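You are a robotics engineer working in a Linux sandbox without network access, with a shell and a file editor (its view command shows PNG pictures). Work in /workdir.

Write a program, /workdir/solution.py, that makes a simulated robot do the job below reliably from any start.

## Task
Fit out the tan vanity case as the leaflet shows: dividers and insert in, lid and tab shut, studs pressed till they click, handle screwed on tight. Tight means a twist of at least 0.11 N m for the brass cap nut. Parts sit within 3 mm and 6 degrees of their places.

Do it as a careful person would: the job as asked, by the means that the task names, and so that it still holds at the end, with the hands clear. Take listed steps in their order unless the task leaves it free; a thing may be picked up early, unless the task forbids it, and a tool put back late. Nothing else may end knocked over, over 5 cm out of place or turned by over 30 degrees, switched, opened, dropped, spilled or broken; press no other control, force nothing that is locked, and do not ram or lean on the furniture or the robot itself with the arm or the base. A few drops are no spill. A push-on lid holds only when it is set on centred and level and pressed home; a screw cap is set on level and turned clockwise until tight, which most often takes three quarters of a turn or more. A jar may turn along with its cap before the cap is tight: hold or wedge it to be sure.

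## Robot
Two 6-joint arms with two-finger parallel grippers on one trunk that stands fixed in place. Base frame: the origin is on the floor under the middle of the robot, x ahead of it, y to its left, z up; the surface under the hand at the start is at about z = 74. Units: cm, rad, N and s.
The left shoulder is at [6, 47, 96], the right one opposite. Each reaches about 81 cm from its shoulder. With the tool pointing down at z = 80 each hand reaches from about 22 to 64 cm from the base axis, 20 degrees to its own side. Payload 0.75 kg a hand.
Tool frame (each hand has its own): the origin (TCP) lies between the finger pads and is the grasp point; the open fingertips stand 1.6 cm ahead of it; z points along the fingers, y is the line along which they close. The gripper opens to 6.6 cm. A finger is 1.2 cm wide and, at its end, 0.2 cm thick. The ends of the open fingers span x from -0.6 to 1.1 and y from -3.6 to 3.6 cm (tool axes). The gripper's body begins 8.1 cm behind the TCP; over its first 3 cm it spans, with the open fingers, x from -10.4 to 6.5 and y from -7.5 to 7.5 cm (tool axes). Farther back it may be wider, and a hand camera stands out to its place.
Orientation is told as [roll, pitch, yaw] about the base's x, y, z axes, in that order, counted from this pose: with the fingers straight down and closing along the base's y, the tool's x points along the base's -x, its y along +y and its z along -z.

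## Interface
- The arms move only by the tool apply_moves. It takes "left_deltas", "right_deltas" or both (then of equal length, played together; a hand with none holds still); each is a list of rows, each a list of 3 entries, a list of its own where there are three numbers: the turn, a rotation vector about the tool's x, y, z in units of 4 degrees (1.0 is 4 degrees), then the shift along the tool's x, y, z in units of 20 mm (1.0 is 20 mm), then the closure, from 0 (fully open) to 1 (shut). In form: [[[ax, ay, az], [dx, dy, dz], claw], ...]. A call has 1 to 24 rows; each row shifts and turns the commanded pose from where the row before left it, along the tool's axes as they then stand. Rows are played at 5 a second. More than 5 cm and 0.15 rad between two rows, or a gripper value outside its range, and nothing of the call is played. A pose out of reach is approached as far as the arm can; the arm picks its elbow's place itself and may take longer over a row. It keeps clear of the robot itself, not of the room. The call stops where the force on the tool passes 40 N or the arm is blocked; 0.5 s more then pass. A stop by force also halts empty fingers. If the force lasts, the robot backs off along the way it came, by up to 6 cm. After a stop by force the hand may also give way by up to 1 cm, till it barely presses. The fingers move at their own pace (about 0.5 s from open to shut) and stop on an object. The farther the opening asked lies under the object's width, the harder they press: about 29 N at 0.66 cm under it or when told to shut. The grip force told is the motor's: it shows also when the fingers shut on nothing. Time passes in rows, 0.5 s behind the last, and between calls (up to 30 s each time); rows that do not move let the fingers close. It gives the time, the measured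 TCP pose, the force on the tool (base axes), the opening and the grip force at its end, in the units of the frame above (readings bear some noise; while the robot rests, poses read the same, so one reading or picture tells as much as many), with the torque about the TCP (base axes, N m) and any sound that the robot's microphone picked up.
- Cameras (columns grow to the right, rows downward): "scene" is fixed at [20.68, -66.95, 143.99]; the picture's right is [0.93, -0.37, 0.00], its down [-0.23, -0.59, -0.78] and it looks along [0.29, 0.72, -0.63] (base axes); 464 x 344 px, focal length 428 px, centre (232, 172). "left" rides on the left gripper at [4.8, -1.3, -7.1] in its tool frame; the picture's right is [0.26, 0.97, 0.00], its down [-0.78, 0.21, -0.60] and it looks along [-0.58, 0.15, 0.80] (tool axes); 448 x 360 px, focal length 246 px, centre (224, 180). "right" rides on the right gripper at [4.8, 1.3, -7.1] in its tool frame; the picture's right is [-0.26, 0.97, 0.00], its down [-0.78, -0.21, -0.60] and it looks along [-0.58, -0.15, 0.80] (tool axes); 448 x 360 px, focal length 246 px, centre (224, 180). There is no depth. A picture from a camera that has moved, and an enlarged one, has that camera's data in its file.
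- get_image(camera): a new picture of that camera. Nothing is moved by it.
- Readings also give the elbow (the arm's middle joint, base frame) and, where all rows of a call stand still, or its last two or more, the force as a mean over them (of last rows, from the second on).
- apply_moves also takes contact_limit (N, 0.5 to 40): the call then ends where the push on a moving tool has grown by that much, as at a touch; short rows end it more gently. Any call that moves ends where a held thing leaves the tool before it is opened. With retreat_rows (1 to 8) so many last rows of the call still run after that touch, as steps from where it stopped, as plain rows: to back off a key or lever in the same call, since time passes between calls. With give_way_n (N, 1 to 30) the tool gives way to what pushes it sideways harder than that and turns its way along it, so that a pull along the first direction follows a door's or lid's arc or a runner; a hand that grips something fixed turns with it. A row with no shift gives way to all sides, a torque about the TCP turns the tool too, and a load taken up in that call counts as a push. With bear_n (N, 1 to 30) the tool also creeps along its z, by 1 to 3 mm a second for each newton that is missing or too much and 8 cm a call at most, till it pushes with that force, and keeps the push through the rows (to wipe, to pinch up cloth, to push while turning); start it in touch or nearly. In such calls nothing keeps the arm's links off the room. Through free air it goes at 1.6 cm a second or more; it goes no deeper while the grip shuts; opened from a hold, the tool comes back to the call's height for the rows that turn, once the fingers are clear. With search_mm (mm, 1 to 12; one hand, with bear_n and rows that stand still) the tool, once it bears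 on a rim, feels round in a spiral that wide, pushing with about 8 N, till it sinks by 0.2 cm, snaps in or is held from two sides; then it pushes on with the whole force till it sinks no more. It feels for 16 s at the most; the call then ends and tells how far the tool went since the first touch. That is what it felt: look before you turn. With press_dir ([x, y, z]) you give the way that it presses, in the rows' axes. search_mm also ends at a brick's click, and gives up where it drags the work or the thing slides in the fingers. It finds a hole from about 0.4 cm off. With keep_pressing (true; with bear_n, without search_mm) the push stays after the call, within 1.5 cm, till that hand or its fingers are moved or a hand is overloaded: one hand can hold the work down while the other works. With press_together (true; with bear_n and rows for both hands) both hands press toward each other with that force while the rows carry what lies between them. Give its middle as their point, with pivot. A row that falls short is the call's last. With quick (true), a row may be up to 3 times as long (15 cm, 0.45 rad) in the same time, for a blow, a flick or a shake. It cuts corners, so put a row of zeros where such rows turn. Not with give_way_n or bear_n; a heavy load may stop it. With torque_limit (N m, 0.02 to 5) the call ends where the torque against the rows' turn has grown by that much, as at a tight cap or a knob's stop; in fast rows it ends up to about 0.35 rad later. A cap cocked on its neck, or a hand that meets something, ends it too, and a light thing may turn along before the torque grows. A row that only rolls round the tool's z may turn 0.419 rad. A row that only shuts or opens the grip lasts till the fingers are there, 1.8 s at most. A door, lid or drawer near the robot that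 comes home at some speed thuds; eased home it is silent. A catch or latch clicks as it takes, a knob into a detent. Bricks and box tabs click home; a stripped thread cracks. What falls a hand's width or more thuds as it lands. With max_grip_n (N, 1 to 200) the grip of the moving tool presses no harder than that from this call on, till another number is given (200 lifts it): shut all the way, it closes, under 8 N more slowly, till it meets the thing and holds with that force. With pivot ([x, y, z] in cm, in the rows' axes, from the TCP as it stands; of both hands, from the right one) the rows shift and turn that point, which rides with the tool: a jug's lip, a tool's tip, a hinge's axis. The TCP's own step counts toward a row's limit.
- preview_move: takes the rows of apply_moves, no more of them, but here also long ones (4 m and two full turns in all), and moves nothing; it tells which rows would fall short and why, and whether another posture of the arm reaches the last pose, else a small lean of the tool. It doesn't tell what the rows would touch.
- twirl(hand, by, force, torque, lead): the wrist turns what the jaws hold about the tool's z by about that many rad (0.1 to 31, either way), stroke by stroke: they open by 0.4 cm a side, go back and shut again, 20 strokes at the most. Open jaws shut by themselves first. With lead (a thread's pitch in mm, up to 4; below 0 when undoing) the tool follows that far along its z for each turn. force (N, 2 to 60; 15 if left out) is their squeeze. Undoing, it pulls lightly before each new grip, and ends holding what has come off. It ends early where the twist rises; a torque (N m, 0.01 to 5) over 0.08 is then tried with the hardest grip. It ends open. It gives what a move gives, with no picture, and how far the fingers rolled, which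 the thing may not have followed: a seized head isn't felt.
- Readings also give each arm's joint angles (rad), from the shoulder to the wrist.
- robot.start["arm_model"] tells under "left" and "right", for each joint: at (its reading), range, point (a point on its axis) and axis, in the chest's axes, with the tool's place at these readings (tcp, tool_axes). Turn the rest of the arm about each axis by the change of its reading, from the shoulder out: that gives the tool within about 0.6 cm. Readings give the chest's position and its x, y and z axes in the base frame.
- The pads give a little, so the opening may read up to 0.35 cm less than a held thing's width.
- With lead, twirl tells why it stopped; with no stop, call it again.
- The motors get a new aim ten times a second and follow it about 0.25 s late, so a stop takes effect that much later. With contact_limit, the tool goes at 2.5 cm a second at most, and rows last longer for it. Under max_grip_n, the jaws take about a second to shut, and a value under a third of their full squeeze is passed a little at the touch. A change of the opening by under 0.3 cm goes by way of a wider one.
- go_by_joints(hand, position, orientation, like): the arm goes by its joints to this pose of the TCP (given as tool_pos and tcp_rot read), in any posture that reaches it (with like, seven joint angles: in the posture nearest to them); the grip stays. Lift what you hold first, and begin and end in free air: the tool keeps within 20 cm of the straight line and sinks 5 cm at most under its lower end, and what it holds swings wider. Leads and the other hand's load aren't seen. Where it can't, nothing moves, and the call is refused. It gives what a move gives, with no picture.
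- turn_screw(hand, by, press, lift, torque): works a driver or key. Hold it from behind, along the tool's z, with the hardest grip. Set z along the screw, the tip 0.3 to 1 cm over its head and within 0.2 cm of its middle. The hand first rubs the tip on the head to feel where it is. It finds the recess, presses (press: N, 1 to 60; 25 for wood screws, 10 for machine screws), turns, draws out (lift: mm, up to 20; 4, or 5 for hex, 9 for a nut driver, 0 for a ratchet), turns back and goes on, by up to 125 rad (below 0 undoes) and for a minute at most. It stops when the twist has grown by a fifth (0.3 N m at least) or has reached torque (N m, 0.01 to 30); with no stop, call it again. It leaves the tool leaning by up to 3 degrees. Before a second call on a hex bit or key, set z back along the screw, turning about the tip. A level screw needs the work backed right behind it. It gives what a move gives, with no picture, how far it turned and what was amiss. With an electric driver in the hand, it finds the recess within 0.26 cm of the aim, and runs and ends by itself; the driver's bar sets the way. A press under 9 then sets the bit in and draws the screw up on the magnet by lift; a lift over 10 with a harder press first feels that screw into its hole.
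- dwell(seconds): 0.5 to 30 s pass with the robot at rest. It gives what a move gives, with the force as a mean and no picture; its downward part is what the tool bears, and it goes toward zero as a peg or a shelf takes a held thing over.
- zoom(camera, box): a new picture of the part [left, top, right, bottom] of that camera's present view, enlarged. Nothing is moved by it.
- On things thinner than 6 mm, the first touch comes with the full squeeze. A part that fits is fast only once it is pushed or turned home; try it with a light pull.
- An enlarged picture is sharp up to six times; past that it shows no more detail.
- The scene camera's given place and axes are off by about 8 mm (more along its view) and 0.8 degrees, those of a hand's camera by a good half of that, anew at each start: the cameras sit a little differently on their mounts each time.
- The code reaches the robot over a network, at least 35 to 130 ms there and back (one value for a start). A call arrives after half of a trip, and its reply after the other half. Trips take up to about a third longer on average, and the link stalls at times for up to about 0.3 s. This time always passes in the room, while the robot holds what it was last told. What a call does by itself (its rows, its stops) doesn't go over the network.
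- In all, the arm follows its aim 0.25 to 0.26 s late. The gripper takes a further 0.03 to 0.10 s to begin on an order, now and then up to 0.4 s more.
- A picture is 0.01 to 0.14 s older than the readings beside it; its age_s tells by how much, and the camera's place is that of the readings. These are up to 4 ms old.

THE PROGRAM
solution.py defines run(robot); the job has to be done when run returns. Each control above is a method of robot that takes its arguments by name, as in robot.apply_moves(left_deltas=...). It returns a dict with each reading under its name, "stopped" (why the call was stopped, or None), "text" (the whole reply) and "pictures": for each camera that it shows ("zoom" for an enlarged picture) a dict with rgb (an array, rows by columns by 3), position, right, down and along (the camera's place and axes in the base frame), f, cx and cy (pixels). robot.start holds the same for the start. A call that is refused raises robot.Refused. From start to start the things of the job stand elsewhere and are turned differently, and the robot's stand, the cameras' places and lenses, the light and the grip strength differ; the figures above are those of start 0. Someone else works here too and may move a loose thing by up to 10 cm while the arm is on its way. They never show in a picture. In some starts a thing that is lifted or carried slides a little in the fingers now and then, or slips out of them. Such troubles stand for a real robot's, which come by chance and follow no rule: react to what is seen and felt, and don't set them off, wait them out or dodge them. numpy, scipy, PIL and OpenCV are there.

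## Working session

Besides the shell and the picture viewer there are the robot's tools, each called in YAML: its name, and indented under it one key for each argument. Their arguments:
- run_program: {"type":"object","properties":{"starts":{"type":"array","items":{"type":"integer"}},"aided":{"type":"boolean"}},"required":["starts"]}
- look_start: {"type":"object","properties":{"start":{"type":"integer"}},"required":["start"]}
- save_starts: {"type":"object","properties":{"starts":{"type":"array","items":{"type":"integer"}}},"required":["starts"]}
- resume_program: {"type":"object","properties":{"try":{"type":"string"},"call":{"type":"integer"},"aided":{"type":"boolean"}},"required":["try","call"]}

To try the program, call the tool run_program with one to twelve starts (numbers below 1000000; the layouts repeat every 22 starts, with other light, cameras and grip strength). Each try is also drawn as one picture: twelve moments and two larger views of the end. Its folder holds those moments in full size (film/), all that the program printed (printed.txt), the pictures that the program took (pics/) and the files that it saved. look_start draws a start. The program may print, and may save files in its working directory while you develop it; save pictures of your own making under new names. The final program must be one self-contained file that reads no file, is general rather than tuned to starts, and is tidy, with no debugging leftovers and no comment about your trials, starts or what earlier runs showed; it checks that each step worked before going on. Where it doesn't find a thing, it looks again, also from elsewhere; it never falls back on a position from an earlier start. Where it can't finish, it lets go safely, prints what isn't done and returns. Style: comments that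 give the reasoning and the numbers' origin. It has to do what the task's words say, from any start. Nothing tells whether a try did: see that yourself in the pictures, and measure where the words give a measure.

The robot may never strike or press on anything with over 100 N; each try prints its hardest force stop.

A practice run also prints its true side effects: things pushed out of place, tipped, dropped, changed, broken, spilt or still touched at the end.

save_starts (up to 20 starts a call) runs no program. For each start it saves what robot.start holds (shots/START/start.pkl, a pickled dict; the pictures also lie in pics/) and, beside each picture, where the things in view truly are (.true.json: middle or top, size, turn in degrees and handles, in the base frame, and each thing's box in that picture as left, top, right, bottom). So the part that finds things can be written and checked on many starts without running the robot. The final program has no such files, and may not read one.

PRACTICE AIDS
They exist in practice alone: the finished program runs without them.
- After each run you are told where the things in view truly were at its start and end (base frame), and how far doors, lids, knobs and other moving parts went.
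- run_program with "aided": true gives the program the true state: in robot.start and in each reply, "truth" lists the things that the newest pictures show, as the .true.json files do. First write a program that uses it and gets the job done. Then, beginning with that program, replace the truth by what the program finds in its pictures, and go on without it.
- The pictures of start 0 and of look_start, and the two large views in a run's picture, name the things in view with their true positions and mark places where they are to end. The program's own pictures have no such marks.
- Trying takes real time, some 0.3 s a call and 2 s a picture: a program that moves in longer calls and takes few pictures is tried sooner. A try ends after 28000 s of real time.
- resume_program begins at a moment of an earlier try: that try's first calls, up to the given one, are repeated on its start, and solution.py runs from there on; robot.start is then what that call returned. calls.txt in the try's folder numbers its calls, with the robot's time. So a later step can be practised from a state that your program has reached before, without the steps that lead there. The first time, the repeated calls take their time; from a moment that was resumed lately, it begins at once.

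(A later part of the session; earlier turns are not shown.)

run_program:
  starts: [100,101,102,103,104,105,106,107,108,109,110,111]

```text
start 100: the program ran to its end; ended at 1280 s after 818 calls; force stops 0; side effects: none; picture: runs/051_start100/film.png
truly, at the start (base frame, cm): tan vanity case middle [49.4, 14.7, 77.9], turned 94.0 degrees; long divider middle [50.1, 42.6, 76.8], turned 6.0 degrees; short divider middle [50.6, 38.2, 76.8], turned 6.0 degrees; cream jewellery insert middle [33.1, 11.5, 75.3], turned -84.0 degrees; leather handle middle [32.0, 32.7, 75.5], turned -65.0 degrees; brass handle collar middle [49.0, -7.7, 75.3], turned 51.0 degrees; brass handle collar middle [30.6, -9.4, 74.3], turned -116.0 degrees; brass cap nut middle [62.2, 9.1, 75.0], turned 176.0 degrees; brass cap nut middle [59.3, 1.4, 75.0], turned -101.0 degrees; brass corner stud middle [58.7, 4.8, 74.8], turned -8.0 degrees; brass corner stud middle [37.1, -12.3, 74.8], turned -80.0 degrees; brass corner stud middle [45.5, 27.1, 74.8], turned 44.0 degrees; closing tab middle [40.2, 14.1, 94.7], turned to 85.0 degrees (shut 0.0, open 100.0); vanity case lid middle [41.9, 14.2, 87.1], turned to 102.0 degrees (shut 0.0, open 102.0); fittings board middle [45.5, -4.5, 74.5], turned -90.0 degrees; roller cheek middle [48.5, -23.5, 76.3], turned -90.0 degrees
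truly, at the end (base frame, cm): tan vanity case middle [33.0, 31.4, 77.9], turned 94.0 degrees; leather handle middle [33.0, 31.3, 85.4], turned 94.0 degrees; brass handle collar middle [32.6, 37.3, 83.6], turned 145.0 degrees; brass handle collar middle [33.4, 25.3, 83.6], turned -140.0 degrees; brass cap nut middle [33.5, 25.4, 85.3], turned -125.0 degrees; brass cap nut middle [32.6, 37.4, 85.3], turned -32.0 degrees; brass corner stud middle [36.5, 39.2, 83.5], turned 57.0 degrees; brass corner stud middle [28.4, 38.6, 83.5], turned 78.0 degrees; brass corner stud middle [37.7, 24.2, 83.5], turned 19.0 degrees; brass corner stud middle [29.5, 23.6, 83.5], turned -155.0 degrees; vanity case lid middle [33.0, 31.4, 82.5], turned to -0.0 degrees (shut 0.0, open 102.0); trough lid middle [32.5, -40.8, 75.2], turned -90.0 degrees; white paint trough middle [33.7, -29.5, 75.5], turned -90.0 degrees; grey suede eraser middle [29.8, 56.3, 75.5], turned -94.0 degrees; red thumb nut middle [31.0, -56.5, 74.7], turned -90.0 degrees; roller base middle [46.2, -43.0, 78.0], turned -90.0 degrees
truly, parts that move: closing tab turns from 0 (shut) to 100 (open) degrees: 85 at the start, 0 to 100 on the way, 0 at the end; vanity case lid turns from 0 (shut) to 102 (open) degrees: 102 at the start, -0 to 102 on the way, -0 at the end

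start 101: the program ran to its end; ended at 1365 s after 872 calls; force stops 0; side effects: none; picture: runs/051_start101/film.png
truly, at the start (base frame, cm): tan vanity case middle [42.5, 6.4, 77.9], turned 26.0 degrees; long divider middle [44.0, 36.6, 76.8], turned 15.0 degrees; short divider middle [45.1, 32.4, 76.8], turned 15.0 degrees; cream jewellery insert middle [24.6, 9.5, 75.3], turned 90.0 degrees; leather handle middle [49.2, 20.6, 75.5], turned 163.0 degrees; brass handle collar middle [53.5, -26.7, 74.3], turned -126.0 degrees; brass handle collar middle [26.1, -4.5, 74.3], turned 153.0 degrees; brass cap nut middle [43.7, -28.5, 75.0], turned -7.0 degrees; brass cap nut middle [46.2, -5.7, 75.0], turned 156.0 degrees; brass corner stud middle [33.8, -5.3, 74.8], turned 29.0 degrees; closing tab middle [38.5, 14.7, 94.7], turned to 85.0 degrees (shut 0.0, open 100.0); vanity case lid middle [39.3, 13.1, 87.1], turned to 102.0 degrees (shut 0.0, open 102.0); fittings board middle [40.5, -14.5, 74.5], turned -90.0 degrees; roller cheek middle [43.5, -33.5, 76.3], turned -90.0 degrees; brass bearing middle [52.5, -33.5, 74.8], turned -90.0 degrees; roller cheek middle [43.5, -40.5, 76.3], turned -90.0 degrees
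truly, at the end (base frame, cm): tan vanity case middle [34.4, 8.0, 77.9], turned -82.0 degrees; leather handle middle [34.5, 8.0, 85.4], turned 98.0 degrees; brass handle collar middle [35.3, 2.1, 83.6], turned -118.0 degrees; brass handle collar middle [33.7, 13.9, 83.6], turned -170.0 degrees; brass cap nut middle [35.3, 2.1, 85.3], turned 103.0 degrees; brass cap nut middle [33.6, 14.0, 85.3], turned 0.0 degrees; brass corner stud middle [31.4, 0.0, 83.5], turned -20.0 degrees; brass corner stud middle [39.5, 1.2, 83.5], turned 110.0 degrees; brown oil bottle middle [30.8, 43.3, 77.3], turned -90.0 degrees; white cleaner bottle middle [30.8, 49.3, 77.7], turned -90.0 degrees; white paint trough middle [28.7, -39.5, 75.5], turned -90.0 degrees; grey suede eraser middle [24.8, 46.3, 75.5], turned -94.0 degrees; roller cheek middle [43.5, -40.5, 76.3], turned -90.0 degrees; trough lid middle [27.5, -50.8, 75.2], turned -90.0 degrees; roller cheek middle [43.5, -33.5, 76.3], turned -90.0 degrees; horsehair brush middle [27.8, 55.3, 75.5], turned -88.0 degrees
truly, parts that move: closing tab turns from 0 (shut) to 100 (open) degrees: 85 at the start, 0 to 100 on the way, 0 at the end; vanity case lid turns from 0 (shut) to 102 (open) degrees: 102 at the start, -0 to 102 on the way, -0 at the end

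start 102: the program ran to its end; ended at 1362 s after 847 calls; force stops 0; side effects: none; picture: runs/051_start102/film.png
truly, at the start (base frame, cm): tan vanity case middle [46.1, 10.1, 77.9], turned 8.0 degrees; long divider middle [45.0, 33.2, 76.8], turned -6.0 degrees; short divider middle [44.5, 28.8, 76.8], turned -6.0 degrees; cream jewellery insert middle [26.8, 12.5, 75.3], turned 108.0 degrees; leather handle middle [26.8, 35.3, 75.5], turned 83.0 degrees; brass handle collar middle [44.0, 22.4, 74.3], turned 105.0 degrees; brass handle collar middle [47.9, -1.2, 74.3], turned 47.0 degrees; brass cap nut middle [33.9, -3.5, 75.0], turned 86.0 degrees; brass cap nut middle [59.3, 2.7, 75.0], turned -116.0 degrees; brass corner stud middle [54.0, -8.2, 74.8], turned 62.0 degrees; brass corner stud middle [39.3, -5.2, 74.8], turned -80.0 degrees; brass corner stud middle [29.2, -1.4, 74.8], turned -164.0 degrees; brass corner stud middle [24.5, -12.7, 74.8], turned -46.0 degrees; closing tab middle [44.8, 19.2, 94.7], turned to 85.0 degrees (shut 0.0, open 100.0); vanity case lid middle [45.1, 17.5, 87.1], turned to 102.0 degrees (shut 0.0, open 102.0); divider stand middle [44.8, 31.0, 75.0], turned -96.0 degrees
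truly, at the end (base frame, cm): tan vanity case middle [44.1, 18.0, 77.9], turned -174.0 degrees; leather handle middle [44.1, 17.9, 85.4], turned 6.0 degrees; brass handle collar middle [50.1, 18.6, 83.6], turned -7.0 degrees; brass handle collar middle [38.2, 17.3, 83.6], turned 31.0 degrees; brass cap nut middle [50.1, 18.7, 85.3], turned 111.0 degrees; brass cap nut middle [38.2, 17.4, 85.3], turned -91.0 degrees; brass corner stud middle [36.2, 21.3, 83.5], turned 99.0 degrees; brass corner stud middle [37.1, 13.1, 83.5], turned 102.0 degrees; brass corner stud middle [52.0, 14.8, 83.5], turned -7.0 degrees; brown oil bottle middle [30.8, 48.3, 77.3], turned -90.0 degrees; white paint trough middle [28.7, -34.5, 75.5], turned -90.0 degrees; trough lid middle [27.5, -45.8, 75.2], turned -90.0 degrees; white cleaner bottle middle [30.8, 54.3, 77.7], turned -90.0 degrees; closing tab middle [43.5, 23.7, 80.8], turned to 0.0 degrees (shut 0.0, open 100.0); roller cheek middle [43.5, -35.5, 76.3], turned -90.0 degrees; grey suede eraser middle [24.8, 51.3, 75.5], turned -94.0 degrees
truly, parts that move: closing tab turns from 0 (shut) to 100 (open) degrees: 85 at the start, 0 to 100 on the way, 0 at the end; vanity case lid turns from 0 (shut) to 102 (open) degrees: 102 at the start, -0 to 102 on the way, -0 at the end

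start 103: the program ran to its end; ended at 1136 s after 720 calls; force stops 0; side effects: none; picture: runs/051_start103/film.png
truly, at the start (base frame, cm): tan vanity case middle [41.4, 13.6, 77.9], turned -85.0 degrees; long divider middle [36.0, 41.1, 76.8], turned -16.0 degrees; short divider middle [34.8, 36.9, 76.8], turned -16.0 degrees; cream jewellery insert middle [25.9, 13.2, 75.3], turned -89.0 degrees; leather handle middle [35.8, 27.9, 75.5], turned 15.0 degrees; brass handle collar middle [45.0, 0.6, 75.3], turned -123.0 degrees; brass cap nut middle [62.5, 7.8, 75.0], turned 23.0 degrees; brass cap nut middle [40.1, 0.6, 76.0], turned 165.0 degrees; brass corner stud middle [24.4, -3.5, 74.8], turned 52.0 degrees; brass corner stud middle [50.9, 14.0, 74.8], turned 154.0 degrees; brass corner stud middle [40.4, -16.9, 74.8], turned 38.0 degrees; closing tab middle [50.6, 14.3, 94.7], turned to 85.0 degrees (shut 0.0, open 100.0); vanity case lid middle [48.9, 14.2, 87.1], turned to 102.0 degrees (shut 0.0, open 102.0); fittings board middle [40.5, -4.5, 74.5], turned -90.0 degrees; roller cheek middle [43.5, -23.5, 76.3], turned -90.0 degrees; white paint trough middle [28.7, -29.5, 75.5], turned -90.0 degrees
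truly, at the end (base frame, cm): tan vanity case middle [51.3, 38.0, 77.9], turned -72.0 degrees; leather handle middle [51.3, 37.9, 85.4], turned 108.0 degrees; brass handle collar middle [49.6, 43.6, 83.6], turned -93.0 degrees; brass handle collar middle [53.3, 32.2, 83.6], turned 85.0 degrees; brass cap nut middle [53.2, 32.3, 85.3], turned 48.0 degrees; brass cap nut middle [49.5, 43.7, 85.3], turned -170.0 degrees; brass corner stud middle [49.7, 29.6, 83.5], turned 47.0 degrees; brass corner stud middle [45.1, 43.9, 83.5], turned 128.0 degrees; brass corner stud middle [57.5, 32.1, 83.5], turned 173.0 degrees; brass corner stud middle [52.9, 46.4, 83.5], turned -92.0 degrees; closing tab middle [45.9, 36.2, 80.8], turned to 0.0 degrees (shut 0.0, open 100.0); trough lid middle [27.5, -40.8, 75.2], turned -90.0 degrees; divider stand middle [35.4, 39.0, 75.0], turned -105.0 degrees; vanity case lid middle [51.3, 38.0, 82.5], turned to -0.0 degrees (shut 0.0, open 102.0); brown oil bottle middle [30.8, 53.3, 77.3], turned -90.0 degrees; white paint trough middle [28.7, -29.5, 75.5], turned -90.0 degrees
truly, parts that move: closing tab turns from 0 (shut) to 100 (open) degrees: 85 at the start, 0 to 100 on the way, 0 at the end; vanity case lid turns from 0 (shut) to 102 (open) degrees: 102 at the start, -0 to 102 on the way, -0 at the end

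start 104: the program ran to its end; ended at 1473 s after 894 calls; force stops 0; side effects: none; picture: runs/051_start104/film.png
truly, at the start (base frame, cm): tan vanity case middle [44.7, 2.3, 77.9], turned 56.0 degrees; long divider middle [46.8, 31.2, 76.8], turned -10.0 degrees; short divider middle [46.0, 26.9, 76.8], turned -10.0 degrees; cream jewellery insert middle [27.8, 12.0, 75.3], turned 94.0 degrees; leather handle middle [48.6, 18.5, 75.5], turned 16.0 degrees; brass handle collar middle [57.0, -12.1, 74.3], turned 108.0 degrees; brass handle collar middle [26.6, -23.9, 74.3], turned -1.0 degrees; brass cap nut middle [38.5, -11.4, 75.0], turned 170.0 degrees; brass cap nut middle [48.1, -20.7, 76.0], turned -58.0 degrees; brass corner stud middle [51.6, -32.6, 74.8], turned -20.0 degrees; brass corner stud middle [27.2, -11.1, 74.8], turned 177.0 degrees; brass corner stud middle [61.3, -8.8, 74.8], turned -28.0 degrees; brass corner stud middle [47.3, -11.7, 74.8], turned 4.0 degrees; closing tab middle [37.1, 7.5, 94.7], turned to 85.0 degrees (shut 0.0, open 100.0); vanity case lid middle [38.5, 6.5, 87.1], turned to 102.0 degrees (shut 0.0, open 102.0); fittings board middle [42.8, -21.8, 74.5], turned -88.0 degrees
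truly, at the end (base frame, cm): tan vanity case middle [43.7, 15.2, 77.9], turned 176.0 degrees; leather handle middle [43.7, 15.2, 85.4], turned -4.0 degrees; brass handle collar middle [37.7, 15.6, 83.6], turned 135.0 degrees; brass handle collar middle [49.6, 14.7, 83.6], turned 107.0 degrees; brass cap nut middle [49.6, 14.8, 85.3], turned 123.0 degrees; brass cap nut middle [37.7, 15.7, 85.3], turned -82.0 degrees; brass corner stud middle [36.5, 19.9, 83.5], turned -80.0 degrees; brass corner stud middle [35.9, 11.7, 83.5], turned -82.0 degrees; brass corner stud middle [50.8, 10.5, 83.5], turned -64.0 degrees; brass corner stud middle [51.5, 18.7, 83.5], turned -89.0 degrees; white cleaner bottle middle [30.8, 44.3, 77.7], turned -90.0 degrees; brown oil bottle middle [30.8, 38.3, 77.3], turned -90.0 degrees; grey suede eraser middle [24.8, 41.3, 75.5], turned -94.0 degrees; white paint trough middle [28.7, -44.5, 75.5], turned -90.0 degrees; horsehair brush middle [27.8, 50.3, 75.5], turned -88.0 degrees; roller cheek middle [43.5, -38.5, 76.3], turned -90.0 degrees
truly, parts that move: closing tab turns from 0 (shut) to 100 (open) degrees: 85 at the start, 0 to 100 on the way, 0 at the end; vanity case lid turns from 0 (shut) to 102 (open) degrees: 102 at the start, -0 to 102 on the way, -0 at the end

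start 105: the program ran to its end; ended at 1289 s after 812 calls; force stops 0; side effects: none; picture: runs/051_start105/film.png
truly, at the start (base frame, cm): tan vanity case middle [51.8, 6.4, 77.9], turned -2.0 degrees; long divider middle [37.5, 35.6, 76.8], turned 16.0 degrees; short divider middle [38.8, 31.3, 76.8], turned 16.0 degrees; cream jewellery insert middle [30.0, 6.7, 75.3], turned 3.0 degrees; leather handle middle [26.7, 23.1, 75.5], turned 171.0 degrees; brass handle collar middle [41.7, -18.8, 75.3], turned 9.0 degrees; brass handle collar middle [64.8, -13.2, 74.3], turned 47.0 degrees; brass cap nut middle [27.3, -1.3, 75.0], turned 12.0 degrees; brass cap nut middle [52.0, -4.1, 75.0], turned -141.0 degrees; brass corner stud middle [45.0, -29.3, 74.8], turned -18.0 degrees; brass corner stud middle [35.5, -6.3, 74.8], turned 3.0 degrees; brass corner stud middle [26.0, -22.2, 74.8], turned -75.0 degrees; brass corner stud middle [26.5, -14.6, 74.8], turned 108.0 degrees; closing tab middle [52.1, 15.6, 94.7], turned to 85.0 degrees (shut 0.0, open 100.0); vanity case lid middle [52.0, 13.9, 87.1], turned to 102.0 degrees (shut 0.0, open 102.0); fittings board middle [41.7, -16.0, 74.5], turned -97.0 degrees
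truly, at the end (base frame, cm): tan vanity case middle [44.6, 18.7, 77.9], turned -73.0 degrees; leather handle middle [44.7, 18.6, 85.4], turned -73.0 degrees; brass handle collar middle [46.3, 13.0, 83.6], turned -94.0 degrees; brass cap nut middle [42.9, 24.5, 85.3], turned 14.0 degrees; brass cap nut middle [46.4, 13.0, 85.3], turned 138.0 degrees; brass corner stud middle [50.7, 12.7, 83.5], turned 118.0 degrees; brass corner stud middle [42.9, 10.4, 83.5], turned -59.0 degrees; brown oil bottle middle [30.8, 43.3, 77.3], turned -90.0 degrees; white cleaner bottle middle [30.8, 49.3, 77.7], turned -90.0 degrees; white paint trough middle [28.7, -39.5, 75.5], turned -90.0 degrees; grey suede eraser middle [24.8, 46.3, 75.5], turned -94.0 degrees; roller cheek middle [43.5, -40.5, 76.3], turned -90.0 degrees; divider stand middle [38.1, 33.5, 75.0], turned -74.0 degrees; trough lid middle [27.5, -50.8, 75.2], turned -90.0 degrees; roller cheek middle [43.5, -33.5, 76.3], turned -90.0 degrees; horsehair brush middle [27.8, 55.3, 75.5], turned -88.0 degrees
truly, parts that move: closing tab turns from 0 (shut) to 100 (open) degrees: 85 at the start, 0 to 100 on the way, 0 at the end; vanity case lid turns from 0 (shut) to 102 (open) degrees: 102 at the start, -0 to 102 on the way, -0 at the end

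start 106: the program ran to its end; ended at 1237 s after 812 calls; force stops 0; side effects: none; picture: runs/051_start106/film.png
truly, at the start (base frame, cm): tan vanity case middle [42.4, 24.9, 77.9], turned -94.0 degrees; long divider middle [32.6, 52.4, 76.8], turned 21.0 degrees; short divider middle [34.1, 48.2, 76.8], turned 21.0 degrees; cream jewellery insert middle [28.4, 25.0, 75.3], turned -90.0 degrees; leather handle middle [50.0, 43.6, 75.5], turned 153.0 degrees; brass handle collar middle [25.6, 38.4, 74.3], turned -55.0 degrees; brass handle collar middle [49.4, -5.8, 74.3], turned -128.0 degrees; brass cap nut middle [27.3, 11.9, 75.0], turned -81.0 degrees; brass cap nut middle [47.1, -4.9, 74.9], turned -4.0 degrees; closing tab middle [51.6, 24.2, 94.7], turned to 85.0 degrees (shut 0.0, open 100.0); fittings board middle [40.5, 5.5, 74.5], turned -90.0 degrees; vanity case lid middle [49.8, 24.4, 87.1], turned to 102.0 degrees (shut 0.0, open 102.0); roller cheek middle [43.5, -13.5, 76.3], turned -90.0 degrees; white paint trough middle [28.7, -19.5, 75.5], turned -90.0 degrees; divider stand middle [33.3, 50.3, 75.0], turned -69.0 degrees; roller cheek middle [43.5, -20.5, 76.3], turned -90.0 degrees
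truly, at the end (base frame, cm): tan vanity case middle [43.5, 25.2, 77.9], turned -97.0 degrees; leather handle middle [43.6, 25.2, 85.4], turned 83.0 degrees; brass handle collar middle [44.3, 31.2, 83.6], turned -33.0 degrees; brass handle collar middle [42.8, 19.2, 83.6], turned 76.0 degrees; brass cap nut middle [44.2, 31.1, 85.3], turned -69.0 degrees; brass cap nut middle [42.8, 19.2, 85.3], turned -46.0 degrees; brass corner stud middle [38.5, 18.2, 83.5], turned -105.0 degrees; brass corner stud middle [48.5, 32.1, 83.5], turned -42.0 degrees; brass corner stud middle [46.7, 17.2, 83.5], turned 41.0 degrees; closing tab middle [37.8, 25.8, 80.8], turned to 0.0 degrees (shut 0.0, open 100.0); black bearing keeper middle [34.5, -46.8, 75.8], turned -90.0 degrees; vanity case lid middle [43.5, 25.2, 82.5], turned to -0.0 degrees (shut 0.0, open 102.0); red thumb nut middle [26.0, -46.5, 74.7], turned -90.0 degrees; trough lid middle [27.5, -30.8, 75.2], turned -90.0 degrees; divider stand middle [33.3, 50.3, 75.0], turned -69.0 degrees; black bearing keeper middle [34.5, -53.2, 75.8], turned -90.0 degrees
truly, parts that move: closing tab turns from 0 (shut) to 100 (open) degrees: 85 at the start, 0 to 100 on the way, 0 at the end; vanity case lid turns from 0 (shut) to 102 (open) degrees: 102 at the start, -0 to 102 on the way, -0 at the end

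start 107: the program ran to its end; ended at 1190 s after 757 calls; force stops 0; side effects: none; picture: runs/051_start107/film.png
truly, at the start (base frame, cm): tan vanity case middle [41.1, 11.3, 77.9], turned -89.0 degrees; long divider middle [42.7, 35.6, 76.8], turned 22.0 degrees; short divider middle [44.4, 31.5, 76.8], turned 22.0 degrees; cream jewellery insert middle [27.2, 17.9, 75.3], turned 98.0 degrees; leather handle middle [42.4, 25.3, 75.5], turned -2.0 degrees; brass handle collar middle [34.5, -1.1, 74.3], turned 94.0 degrees; brass handle collar middle [36.3, -22.8, 74.3], turned 145.0 degrees; brass cap nut middle [47.0, -16.9, 76.0], turned -117.0 degrees; brass cap nut middle [26.1, 2.4, 75.0], turned 138.0 degrees; brass corner stud middle [41.3, -20.9, 74.8], turned 145.0 degrees; brass corner stud middle [41.2, -2.3, 74.8], turned 94.0 degrees; closing tab middle [50.3, 11.4, 94.7], turned to 85.0 degrees (shut 0.0, open 100.0); vanity case lid middle [48.6, 11.3, 87.1], turned to 102.0 degrees (shut 0.0, open 102.0); roller cheek middle [43.5, -28.5, 76.3], turned -90.0 degrees; fittings board middle [43.3, -12.6, 74.5], turned -89.0 degrees; roller cheek middle [43.5, -35.5, 76.3], turned -90.0 degrees
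truly, at the end (base frame, cm): tan vanity case middle [41.3, 16.3, 77.9], turned -96.0 degrees; leather handle middle [41.3, 16.3, 85.4], turned 83.0 degrees; brass handle collar middle [41.9, 22.2, 83.6], turned 145.0 degrees; brass handle collar middle [40.6, 10.4, 83.6], turned 107.0 degrees; brass cap nut middle [40.6, 10.4, 85.3], turned -135.0 degrees; brass cap nut middle [41.9, 22.3, 85.3], turned 154.0 degrees; brass corner stud middle [44.5, 8.4, 83.5], turned 173.0 degrees; brass corner stud middle [36.4, 9.3, 83.5], turned 81.0 degrees; brown oil bottle middle [30.8, 48.3, 77.3], turned -90.0 degrees; white paint trough middle [28.7, -34.5, 75.5], turned -90.0 degrees; trough lid middle [27.5, -45.8, 75.2], turned -90.0 degrees; white cleaner bottle middle [30.8, 54.3, 77.7], turned -90.0 degrees; grey suede eraser middle [24.8, 51.3, 75.5], turned -94.0 degrees; roller cheek middle [43.5, -35.5, 76.3], turned -90.0 degrees; roller base middle [41.2, -48.0, 78.0], turned -90.0 degrees; divider stand middle [43.5, 33.5, 75.0], turned -69.0 degrees
truly, parts that move: closing tab turns from 0 (shut) to 100 (open) degrees: 85 at the start, 0 to 100 on the way, 0 at the end; vanity case lid turns from 0 (shut) to 102 (open) degrees: 102 at the start, -0 to 102 on the way, -0 at the end

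start 108: the program ran to its end; ended at 1563 s after 954 calls; force stops 0; side effects: none; picture: runs/051_start108/film.png
truly, at the start (base frame, cm): tan vanity case middle [42.4, 1.1, 77.9], turned -92.0 degrees; long divider middle [38.5, 29.6, 76.8], turned -9.0 degrees; short divider middle [37.8, 25.3, 76.8], turned -9.0 degrees; cream jewellery insert middle [27.4, 9.1, 75.3], turned 102.0 degrees; leather handle middle [53.3, 20.6, 75.5], turned 109.0 degrees; brass handle collar middle [42.8, -24.2, 75.3], turned 104.0 degrees; brass handle collar middle [26.9, -7.9, 74.3], turned 178.0 degrees; brass cap nut middle [31.3, -29.0, 75.0], turned -101.0 degrees; brass corner stud middle [33.6, -9.9, 74.8], turned -27.0 degrees; brass corner stud middle [40.2, -11.9, 74.8], turned -66.0 degrees; brass corner stud middle [39.0, -35.0, 74.8], turned -162.0 degrees; brass corner stud middle [46.4, -11.3, 74.8], turned 155.0 degrees; closing tab middle [51.6, 0.8, 94.7], turned to 85.0 degrees (shut 0.0, open 100.0); vanity case lid middle [49.9, 0.9, 87.1], turned to 102.0 degrees (shut 0.0, open 102.0); fittings board middle [44.5, -23.2, 74.5], turned -93.0 degrees; roller cheek middle [43.5, -38.5, 76.3], turned -90.0 degrees
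truly, at the end (base frame, cm): tan vanity case middle [43.2, 16.6, 77.9], turned 173.0 degrees; leather handle middle [43.2, 16.7, 85.4], turned -7.0 degrees; brass handle collar middle [37.2, 17.3, 83.6], turned 46.0 degrees; brass cap nut middle [49.2, 15.9, 85.3], turned -140.0 degrees; brass cap nut middle [37.2, 17.4, 85.3], turned -89.0 degrees; brass corner stud middle [35.2, 13.5, 83.5], turned 17.0 degrees; brass corner stud middle [36.3, 21.6, 83.5], turned -109.0 degrees; brown oil bottle middle [30.8, 38.3, 77.3], turned -90.0 degrees; grey suede eraser middle [24.8, 41.3, 75.5], turned -94.0 degrees; white paint trough middle [28.7, -44.5, 75.5], turned -90.0 degrees; roller cheek middle [43.5, -38.5, 76.3], turned -90.0 degrees; roller cheek middle [43.5, -45.5, 76.3], turned -90.0 degrees; closing tab middle [43.9, 22.3, 80.8], turned to 0.0 degrees (shut 0.0, open 100.0); divider stand middle [38.2, 27.5, 75.0], turned -99.0 degrees; trough lid middle [27.5, -55.8, 75.2], turned -90.0 degrees; brown tin lid middle [27.5, 57.5, 74.5], turned -90.0 degrees
truly, parts that move: closing tab turns from 0 (shut) to 100 (open) degrees: 85 at the start, 0 to 100 on the way, 0 at the end; vanity case lid turns from 0 (shut) to 102 (open) degrees: 102 at the start, -0 to 102 on the way, -0 at the end

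start 109: the program ran to its end; ended at 1382 s after 861 calls; force stops 0; side effects: none; picture: runs/051_start109/film.png
truly, at the start (base frame, cm): tan vanity case middle [57.2, 23.1, 77.9], turned 88.0 degrees; long divider middle [41.9, 42.9, 76.8], turned 25.0 degrees; short divider middle [43.7, 38.9, 76.8], turned 25.0 degrees; cream jewellery insert middle [42.0, 21.3, 75.3], turned 84.0 degrees; leather handle middle [63.5, 3.6, 75.5], turned -117.0 degrees; brass handle collar middle [44.8, -13.6, 74.3], turned -27.0 degrees; brass handle collar middle [39.0, -12.1, 74.3], turned -13.0 degrees; brass cap nut middle [32.9, 20.2, 75.0], turned -156.0 degrees; brass cap nut middle [26.5, 0.0, 74.9], turned -86.0 degrees; closing tab middle [48.0, 23.4, 94.7], turned to 85.0 degrees (shut 0.0, open 100.0); vanity case lid middle [49.7, 23.3, 87.1], turned to 102.0 degrees (shut 0.0, open 102.0); divider stand middle [42.8, 40.9, 75.0], turned -65.0 degrees; fittings board middle [38.0, -2.1, 74.5], turned -84.0 degrees; roller cheek middle [43.5, -23.5, 76.3], turned -90.0 degrees; brown oil bottle middle [30.8, 53.3, 77.3], turned -90.0 degrees; white paint trough middle [28.7, -29.5, 75.5], turned -90.0 degrees
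truly, at the end (base frame, cm): tan vanity case middle [47.5, 27.7, 77.9], turned -159.0 degrees; leather handle middle [47.5, 27.7, 85.4], turned 20.0 degrees; brass handle collar middle [42.0, 25.5, 83.6], turned -77.0 degrees; brass cap nut middle [53.1, 29.8, 85.3], turned -114.0 degrees; brass cap nut middle [41.9, 25.6, 85.3], turned -166.0 degrees; brass corner stud middle [53.1, 34.2, 83.5], turned -71.0 degrees; brass corner stud middle [42.0, 21.2, 83.5], turned -21.0 degrees; brass corner stud middle [56.0, 26.5, 83.5], turned -11.0 degrees; brass corner stud middle [39.1, 28.9, 83.5], turned -147.0 degrees; closing tab middle [45.5, 33.1, 80.8], turned to 0.0 degrees (shut 0.0, open 100.0); trough lid middle [27.5, -40.8, 75.2], turned -90.0 degrees; white paint trough middle [28.7, -29.5, 75.5], turned -90.0 degrees; vanity case lid middle [47.5, 27.7, 82.5], turned to -0.0 degrees (shut 0.0, open 102.0); roller base middle [41.2, -43.0, 78.0], turned -90.0 degrees; divider stand middle [42.7, 40.9, 75.0], turned -65.0 degrees; roller cheek middle [43.5, -30.5, 76.3], turned -90.0 degrees
truly, parts that move: closing tab turns from 0 (shut) to 100 (open) degrees: 85 at the start, 0 to 100 on the way, 0 at the end; vanity case lid turns from 0 (shut) to 102 (open) degrees: 102 at the start, -0 to 102 on the way, -0 at the end

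start 110: the program ran to its end; ended at 1753 s after 1048 calls; force stops 0; side effects: none; picture: runs/051_start110/film.png
truly, at the start (base frame, cm): tan vanity case middle [52.2, 9.4, 77.9], turned 72.0 degrees; long divider middle [52.7, 27.8, 76.8], turned 9.0 degrees; short divider middle [53.4, 23.5, 76.8], turned 9.0 degrees; cream jewellery insert middle [35.5, 4.2, 75.3], turned 95.0 degrees; leather handle middle [32.0, 23.1, 75.5], turned -106.0 degrees; brass handle collar middle [52.2, -14.2, 75.3], turned 59.0 degrees; brass handle collar middle [29.8, -8.1, 74.3], turned 56.0 degrees; brass cap nut middle [53.4, -23.4, 74.9], turned 177.0 degrees; brass cap nut middle [35.8, -24.2, 75.0], turned 75.0 degrees; brass corner stud middle [53.7, -25.8, 74.8], turned -50.0 degrees; brass corner stud middle [46.2, -24.8, 74.8], turned -14.0 degrees; brass corner stud middle [62.2, -17.1, 74.8], turned 111.0 degrees; brass corner stud middle [28.5, -14.4, 74.8], turned -176.0 degrees; closing tab middle [43.4, 12.3, 94.7], turned to 85.0 degrees (shut 0.0, open 100.0); vanity case lid middle [45.1, 11.7, 87.1], turned to 102.0 degrees (shut 0.0, open 102.0); divider stand middle [53.1, 25.7, 75.0], turned -81.0 degrees
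truly, at the end (base frame, cm): tan vanity case middle [40.3, 35.7, 77.9], turned 170.0 degrees; leather handle middle [40.3, 35.8, 85.4], turned -10.0 degrees; brass handle collar middle [34.4, 36.7, 83.6], turned -71.0 degrees; brass handle collar middle [46.2, 34.6, 83.6], turned -165.0 degrees; brass cap nut middle [34.4, 36.7, 85.3], turned -175.0 degrees; brass cap nut middle [46.2, 34.7, 85.3], turned 165.0 degrees; brass corner stud middle [33.6, 41.0, 83.5], turned 121.0 degrees; brass corner stud middle [32.2, 32.9, 83.5], turned 1.0 degrees; brass corner stud middle [47.0, 30.4, 83.5], turned 132.0 degrees; brass corner stud middle [48.4, 38.4, 83.5], turned -94.0 degrees; vanity case lid middle [40.3, 35.7, 82.5], turned to -0.0 degrees (shut 0.0, open 102.0); closing tab middle [41.2, 41.3, 80.8], turned to 0.0 degrees (shut 0.0, open 100.0); brown oil bottle middle [35.8, 43.4, 77.3], turned -89.0 degrees; white cleaner bottle middle [35.8, 49.3, 77.7], turned -90.0 degrees; grey suede eraser middle [29.8, 46.3, 75.5], turned -94.0 degrees; white paint trough middle [33.7, -39.5, 75.5], turned -90.0 degrees
truly, parts that move: closing tab turns from 0 (shut) to 100 (open) degrees: 85 at the start, 0 to 100 on the way, 0 at the end; vanity case lid turns from 0 (shut) to 102 (open) degrees: 102 at the start, -0 to 102 on the way, -0 at the end

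start 111: the program ran to its end; ended at 1413 s after 852 calls; force stops 0; side effects: none; picture: runs/051_start111/film.png
truly, at the start (base frame, cm): tan vanity case middle [45.5, 17.0, 77.9], turned 0.0 degrees; long divider middle [34.1, 35.4, 76.8], turned 12.0 degrees; short divider middle [35.0, 31.1, 76.8], turned 12.0 degrees; cream jewellery insert middle [29.2, 17.8, 75.3], turned -93.0 degrees; leather handle middle [47.7, 36.1, 75.5], turned 106.0 degrees; brass handle collar middle [45.9, 6.2, 74.3], turned -87.0 degrees; brass handle collar middle [62.1, -6.8, 74.3], turned 107.0 degrees; brass cap nut middle [38.4, 7.7, 75.0], turned -131.0 degrees; brass cap nut middle [36.8, 2.5, 74.9], turned -6.0 degrees; brass corner stud middle [43.1, -17.9, 74.8], turned -157.0 degrees; brass corner stud middle [41.6, 2.9, 74.8], turned 7.0 degrees; brass corner stud middle [23.3, 2.4, 74.8], turned 166.0 degrees; brass corner stud middle [64.0, 13.7, 74.8], turned 123.0 degrees; closing tab middle [45.5, 26.2, 94.7], turned to 85.0 degrees (shut 0.0, open 100.0); vanity case lid middle [45.5, 24.5, 87.1], turned to 102.0 degrees (shut 0.0, open 102.0); fittings board middle [40.5, -4.5, 74.5], turned -90.0 degrees
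truly, at the end (base frame, cm): tan vanity case middle [47.7, 25.7, 77.9], turned -148.0 degrees; leather handle middle [47.7, 25.7, 85.4], turned 31.0 degrees; brass handle collar middle [52.9, 28.8, 83.6], turned -85.0 degrees; brass handle collar middle [42.6, 22.5, 83.6], turned 168.0 degrees; brass cap nut middle [52.8, 28.8, 85.3], turned -110.0 degrees; brass cap nut middle [42.6, 22.6, 85.3], turned -139.0 degrees; brass corner stud middle [43.5, 18.3, 83.5], turned 146.0 degrees; brass corner stud middle [51.9, 33.1, 83.5], turned 39.0 degrees; brass corner stud middle [39.2, 25.3, 83.5], turned -35.0 degrees; brass corner stud middle [56.2, 26.1, 83.5], turned 155.0 degrees; closing tab middle [44.7, 30.6, 80.8], turned to 0.0 degrees (shut 0.0, open 100.0); trough lid middle [27.5, -40.8, 75.2], turned -90.0 degrees; divider stand middle [34.5, 33.3, 75.0], turned -79.0 degrees; brown oil bottle middle [30.8, 53.3, 77.3], turned -90.0 degrees; vanity case lid middle [47.7, 25.7, 82.5], turned to -0.0 degrees (shut 0.0, open 102.0); white paint trough middle [28.7, -29.5, 75.5], turned -90.0 degrees
truly, parts that move: closing tab turns from 0 (shut) to 100 (open) degrees: 85 at the start, 0 to 100 on the way, 0 at the end; vanity case lid turns from 0 (shut) to 102 (open) degrees: 102 at the start, -0 to 102 on the way, -0 at the end
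```

```bash
cd /workdir; tools/sum 051; grep -h twists runs/051_*/out.txt | wc -l; grep -h " near" runs/051_*/out.txt | sed 's/.*\[//; s/\]//' | awk '{print $3}' | sort -n | awk '{a[NR]=$1} END{print NR,a[1],a[2],a[3],a[int(NR/2)],a[NR]}'
```

```text
-- 051_start100 #818 1280s end cpu 103 pecks 10 relays 6
-- 051_start101 #872 1365s end cpu 89 pecks 11 relays 4
#810 cap nut 2: the fingers missed the cap nut
-- 051_start102 #847 1362s end cpu 116 pecks 10 relays 5
#212 the insert: the insert is not where it was
-- 051_start103 #720 1136s end cpu 94 pecks 10 relays 2
#602 cap nut 2: neither hand can take the cap nut
-- 051_start104 #894 1472s end cpu 114 pecks 11 relays 9
-- 051_start105 #812 1289s end cpu 75 pecks 9 relays 5
#758 #758 1233s !! stopped in row 10 (left hand): the torque grew by the amount asked; the commanded pose is now the measured one 
-- 051_start106 #812 1237s end cpu 104 pecks 11 relays 2
#79 standing the case within reach: neither hand can take the stud
#191 the insert: the insert caught on the way in
#760 #760 1181s !! stopped in row 3 (left hand): the torque grew by the amount asked; the commanded pose is now the measured one 
#767 #767 1188s !! stopped in row 3 (left hand): the torque grew by the amount asked; the commanded pose is now the measured one 
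-- 051_start107 #757 1190s end cpu 95 pecks 10 relays 4
#607 #607 966s !! stopped in row 3 (left hand): the torque grew by the amount asked; the commanded pose is now the measured one 
-- 051_start108 #954 1563s end cpu 119 pecks 17 relays 5
#79 standing the case within reach: neither hand can take the insert
#84 standing the case within reach: neither hand can take the insert
#415 stud 2: the stud did not find its place
#935 #935 1537s !! stopped in row 3 (left hand): the torque grew by the amount asked; the commanded pose is now the measured one 
-- 051_start109 #861 1382s end cpu 106 pecks 10 relays 5
-- 051_start110 #1048 1753s end cpu 115 pecks 9 relays 7
#737 #737 1256s !! stopped in row 9 (left hand): the torque grew by the amount asked; the commanded pose is now the measured one 
#855 cap nut 2: the fingers missed the cap nut
#894 cap nut 2: the fingers missed the cap nut
#934 cap nut 2: the fingers missed the cap nut
-- 051_start111 #852 1413s end cpu 136 pecks 10 relays 5
#281 stud 1: the stud is not where it was
42
216 -0.89 -0.88 -0.88 -0.52 0.19
```

```bash
cd /workdir; for s in 110 101; do echo == $s; awk '/===== 15/{f=1} f' runs/051_start$s/out.txt | grep -v -E "settle|confirm|there|case |hover|dip|near" | cut -c1-170; done
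```

```text
== 110
#767 1288s ===== 15 cap nut 2 cpu 102
#773 1303s fetch inf False
#773 1303s relay right 5.85 [36 0 74.33] 22.00 55.00
#781 1318s grip 1.65
#784 1325s hold [0.59 0.58 0.51 0.44 0.44 0.34 0.16] [-0.09 -0.04 -0.12] N[35.93 0.06 77.45] y-60.0 t23
#797 1347s fetch 0.00 0.00
#805 1362s grip 1.65
#809 1368s hold [0.48 0.49 0.44 0.38 0.4 0.15 0.21] [-1.07 -0.09 -0.05] N[33.68 33.02 87.96] y65.8 t1
#817 1378s peck -0.23 [-0.16 0.3 -2.31 0.56 0.72 0.27] [-3.0, 3.0, 12.3]
#818 1382s stroke 4.42 1.57 [-0.15, -0.24, 0.02] [6.04 -0.35 11.19]
#825 1395s stroke 9.93 1.57 [0.13, 0.03, 0.01] [6 -0.29 11.27]
#830 1405s stroke 15.41 1.57 [0.11, -0.06, 0.0] [5.97 -0.25 11.22]
#836 1416s stroke 20.89 1.57 [0.17, 0.2, -0.02] [5.96 -0.37 11.17]
#842 1429s stroke 26.38 1.57 [-0.07, 0.14, 0.06] [5.96 -0.33 10.91]
#848 1442s stroke 31.87 1.62 [-0.12, -0.14, 0.07] [6.08 -0.15 10.93]
cap nut 2: the fingers missed the cap nut
#885 1513s sits [0.48 0.45] [0.11 0.06 1.41] 1.05 N[33.56 32.63 85.6] y133.3 t1
#885 1513s way 0 0.00
cap nut 2: the fingers missed the cap nut
#925 1589s sits [0.53 0.52] [0.4 0.01 1.71] 0.43 N[33.86 34.83 85.63] y126.8 t0
#925 1589s way 0 0.00
cap nut 2: the fingers missed the cap nut
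#964 1662s sits [0.51 0.52] [-0.12 0.05 1.83] 0.15 N[33.62 35.8 85.62] y144.8 t0
#964 1662s way 0 0.00
#974 1678s stroke 37.35 1.57 [0.01, -0.1, -0.08] [5.77 -0.18 11]
#991 1694s twists 8 [0.12 0.09 0.06 0.06 0.11 0.04 0.11 0.1] 1.59 [-5.3, 2.6, 14.4]
#1006 1708s twists 8 [0.13 0.13 0.11 0.09 0.12 0.14 0.07 0.06] 1.51 [-3.4, 1.0, 15.9]
#1023 1723s twists 8 [0.14 0.11 0.11 0.12 0.13 0.19 0.11 0.11] 1.57 [-3.9, 2.7, 13.4]
#1040 1739s twists 8 [0.21 0.14 0.02 0.19 0.15 0.14 0.19 0.13] 1.28 [-3.2, -0.5, 8.0]
#1047 1750s sits [0.49 0.34 0.18] [-0.21 0.23 0.46] 0.36 N[34.4 36.76 85.5] y141.0 t0
#1047 1750s ===== end cpu 115
#1048 1753s end cpu 115
== 101
#704 1097s ===== 15 cap nut 2 cpu 83
#709 1108s fetch inf False
#709 1108s relay right 1.18 [26 -4 74] 0.00 0.00
#719 1120s grip 1.66
#722 1127s hold [0.55 0.52 0.47 0.42 0.44 0.15 0.32] [0.46 0.1 -0.01] N[26.03 -4.13 77.23] y0.0 t1
#733 1145s missed 0.79 [-6.16 5.99 7.55 -5.03 4.96 -3.57]
#738 1152s fetch 0.00 0.00
#749 1167s grip 1.66
#753 1172s hold [0.35 0.34 0.37 0.32 0.32 0.07 0.21] [0.72 -1.22 0.23] N[38.25 4.36 87.79] y24.5 t1
#758 1178s peck -0.20 [-0.72 0.26 -1.98 0.76 0.42 -0.07] [-6.8, 7.9, 1.4]
#759 1181s stroke 4.19 1.66 [-0.17, -0.12, 0.05] [6.09 0.24 11.09]
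#768 1194s stroke 9.68 1.66 [-0.13, -0.05, 0.03] [6.14 0.3 11.44]
#774 1205s stroke 15.17 1.63 [-0.08, -0.14, 0.01] [6.05 0.11 11.08]
#781 1217s stroke 20.65 1.66 [-0.19, -0.04, 0.04] [6.18 0.16 11.23]
#789 1231s stroke 26.14 1.66 [0.0, -0.08, 0.02] [6.13 0.14 11.01]
#797 1245s stroke 31.61 1.59 [-0.19, 0.19, 0.01] [6 0.19 11.07]
#803 1256s stroke 37.12 1.59 [-0.32, -0.1, 0.0] [6.18 0.28 10.74]
cap nut 2: the fingers missed the cap nut
#839 1322s sits [0.38 0.37] [-0.08 0.74 0.27] 0.62 N[35.28 2.03 85.36] y39.1 t1
#839 1322s way 0 0.00
#849 1336s stroke 37.78 1.59 [-0.01, 0.23, 0.07] [6.07 -0.35 10.73]
#864 1349s twists 8 [0.09 0.12 0.17 0.11 0.21 0.24 0.26] 1.63 [-0.1, -0.2, 9.5]
#871 1360s sits [0.44 0.44] [0.28 0.53 0.1] 0.39 N[34.95 2.04 85.4] y38.0 t0
#871 1360s ===== end cpu 89
#872 1365s end cpu 89
```

```bash
cd /workdir; cat tools/lg.py | head -30; python tools/lg.py 051_start110 842 858 | cut -c1-200; awk '/^#848/{f=1} /^#976/{f=0} f' runs/051_start110/out.txt | cut -c1-150
```

```text
import sys,pickle,numpy as np
np.set_printoptions(precision=2,suppress=True,linewidth=200)
d,a,b=sys.argv[1],int(sys.argv[2]),int(sys.argv[3]); n0=int(sys.argv[4]) if len(sys.argv)>4 else 0
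log=pickle.load(open('/workdir/runs/%s/log.pkl'%d,'rb'))
for i in range(a-n0,min(b+1-n0,len(log))):
    n,k,r=log[i]; h='right' if 'right_deltas' in k else 'left'
    if n!='apply_moves': print(i+n0,n); continue
    print(i+n0,h[0],len(k[h+'_deltas']),'p',np.array(r[h+'_tool_pos']),'q',np.delete(r[h+'_joint angles'],2),'F',np.array(r[h+'_force']),'M',np.array(r[h+'_torque']),r[h+'_opening'],r.get('heard') or '', 'STOP' if r['stopped'] else '')
842 l 14 p [33.4  31.73 86.2 ] q [ 0.51  0.08  2.19  0.    0.88 -2.74] F [ 0.9 -1.3  0.8] M [-0.07  0.14  0.06] 1.57  
843 l 1 p [33.4  31.73 86.2 ] q [ 0.51  0.08  2.19  0.01  0.87 -2.75] F [ 2.7 -0.4  0.4] M [ 0.34  0.06 -0.06] 1.57  
844 l 1 p [33.4  31.72 86.21] q [ 0.51  0.08  2.19  0.    0.88 -2.74] F [ 0.7 -0.5 -1.4] M [-0.06 -0.05  0.03] 2.58  
845 l 14 p [33.47 31.59 86.34] q [0.51 0.08 2.19 0.01 0.87 2.74] F [ 1.6 -1.1 -0.8] M [ 0.15  0.15 -0.06] 2.58  
846 l 2 p [33.39 31.68 86.27] q [0.51 0.08 2.19 0.01 0.87 2.75] F [ 2.  -0.9 -2.1] M [-0.11 -0.1   0.  ] 2.58  
847 l 1 p [33.4  31.72 86.27] q [0.51 0.08 2.19 0.   0.87 2.75] F [ 4.6 -2.1  2.3] M [0.04 0.19 0.02] 1.65  
848 l 14 p [33.21 31.83 86.22] q [ 0.51  0.07  2.19  0.    0.87 -2.74] F [-1.   0.1 -0.5] M [-0.12 -0.14  0.07] 1.62  
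849 l 1 p [33.23 31.83 86.21] q [ 0.51  0.07  2.19  0.    0.87 -2.74] F [0.8 1.3 4.1] M [0.12 0.25 0.05] 1.62  
850 l 1 p [33.22 31.83 86.21] q [ 0.51  0.07  2.19  0.    0.87 -2.73] F [-0.3  0.7  0.2] M [-0.13 -0.15  0.05] 2.61  
851 l 14 p [33.23 31.57 86.35] q [0.51 0.07 2.2  0.01 0.87 2.7 ] F [ 0.5 -0.4  2.2] M [-0.32 -0.15 -0.25] 2.61  
852 l 1 p [33.28 31.58 86.36] q [0.51 0.08 2.18 0.01 0.88 2.71] F [-7.9  2.  10.3] M [-0.24 -0.23 -0.09] 2.58  
853 l 2 p [33.5  31.64 86.35] q [ 0.51  0.07  2.19 -0.    0.86  2.72] F [-0.5 -3.3  6.2] M [-0.04 -0.11  0.01] 2.58  
854 l 2 p [33.49 31.64 86.35] q [ 0.51  0.07  2.19 -0.    0.86  2.71] F [ 2.8 -3.4  4. ] M [-0.08  0.06 -0.03] 2.58  
855 l 2 p [33.48 31.65 86.34] q [ 0.51  0.07  2.2  -0.    0.85  2.71] F [ 3.8 -4.1  5.3] M [0.06 0.06 0.02] 2.58  
856 l 1 p [33.6  31.83 86.35] q [ 0.51  0.07  2.2  -0.01  0.85  2.72] F [ 3.7 -3.4  2.6] M [-0.07 -0.03  0.07] 1.45  
857 l 2 p [33.6  31.82 86.35] q [ 0.51  0.07  2.2  -0.01  0.85  2.72] F [-1.9  1.5 -1.2] M [ 0.08 -0.3  -0.01] 1.45  
858 l 1 p [33.67 31.74 86.33] q [ 0.51  0.07  2.2  -0.01  0.84  2.72] F [ 3.2 -1.3  2.1] M [ 0.06  0.17 -0.01] 2.46  
#848 1442s stroke 31.87 1.62 [-0.12, -0.14, 0.07] [6.08 -0.15 10.93]
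#855 1452s settle 3 [1.39 -1.07 1.67 -0.43 -1.29 0.03]
cap nut 2: the fingers missed the cap nut
#863 1464s case 0.01 [-2.66 0.42 -0.26 0 -0 0.11] Ca[33.68 25.89 77.99] y95.3 t0
#868 1476s case 0.02 [4.13 3.18 -0.06 -0 0.01 -1.59] Ca[34.36 26.16 78.01] y93.6 t0
#881 1505s case 0.59 [0.72 0.28 0.51 -0.02 0.29 -0.16] Ca[39.32 30.85 78.06] y162.7 t0
#885 1513s sits [0.48 0.45] [0.11 0.06 1.41] 1.05 N[33.56 32.63 85.6] y133.3 t1
#885 1513s way 0 0.00
#894 1525s settle 3 [0.44 -0.47 0.68 0.24 0.24 -0.74]
cap nut 2: the fingers missed the cap nut
#903 1541s case 0.09 [-4.39 -0.62 -0.12 -0 0.01 -0.24] Ca[38.86 30.78 78.05] y162.5 t0
#907 1549s case 0.08 [-0.94 2.55 0.43 0.01 -0.01 3.57] Ca[39.21 31.1 78.1] y166.3 t0
#921 1582s case 0.50 [0.39 -0.74 -0.01 0.08 0.12 -0] Ca[39.38 32.37 78.05] y156.2 t0
#925 1589s sits [0.53 0.52] [0.4 0.01 1.71] 0.43 N[33.86 34.83 85.63] y126.8 t0
#925 1589s way 0 0.00
#934 1602s settle 3 [-0.04 1.42 1.67 -0.62 -1.21 0.42]
cap nut 2: the fingers missed the cap nut
#943 1619s case 0.07 [2.55 4.44 -0.27 -0.01 -0.02 -2.24] Ca[39.62 32.83 78.03] y154.0 t0
#947 1625s case 0.07 [-1.53 -1.79 -0.53 -0.06 -0.04 0.01] Ca[39.21 32.21 78] y156.2 t0
#960 1654s case 0.58 [0.37 0.1 -0.23 0.1 0.08 -0.01] Ca[39.59 35.2 78.04] y174.2 t0
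#964 1662s sits [0.51 0.52] [-0.12 0.05 1.83] 0.15 N[33.62 35.8 85.62] y144.8 t0
#964 1662s way 0 0.00
#972 1672s settle 3 [0.08 0.33 1.01 -0.39 -0.8 -0.03]
#974 1678s stroke 37.35 1.57 [0.01, -0.1, -0.08] [5.77 -0.18 11]
#981 1685s settle 3 [1.33 0.21 1.96 -0.74 -1.37 0.08]
#991 1694s twists 8 [0.12 0.09 0.06 0.06 0.11 0.04 0.11 0.1] 1.59 [-5.3, 2.6, 14.4]
#996 1699s settle 2 [-0.25 -0.08 1.33 -0.22 -0.5 -0.15]
#1006 1708s twists 8 [0.13 0.13 0.11 0.09 0.12 0.14 0.07 0.06] 1.51 [-3.4, 1.0, 15.9]
#1013 1714s settle 3 [0.89 0.18 0.63 -0.29 -0.21 0.04]
#1023 1723s twists 8 [0.14 0.11 0.11 0.12 0.13 0.19 0.11 0.11] 1.57 [-3.9, 2.7, 13.4]
#1030 1730s settle 3 [0.31 -0.07 0.66 -0.04 -0.37 0.2]
#1040 1739s twists 8 [0.21 0.14 0.02 0.19 0.15 0.14 0.19 0.13] 1.28 [-3.2, -0.5, 8.0]
#1047 1750s case 0.56 [7.27 5.82 0.16 0.03 0.04 -3.83] Ca[40.31 35.79 78.06] y170.4 t0
#1047 1750s sits [0.49 0.34 0.18] [-0.21 0.23 0.46] 0.36 N[34.4 36.76 85.5] y141.0 t0
#1047 1750s ===== end cpu 115
#1048 1753s end cpu 115
```

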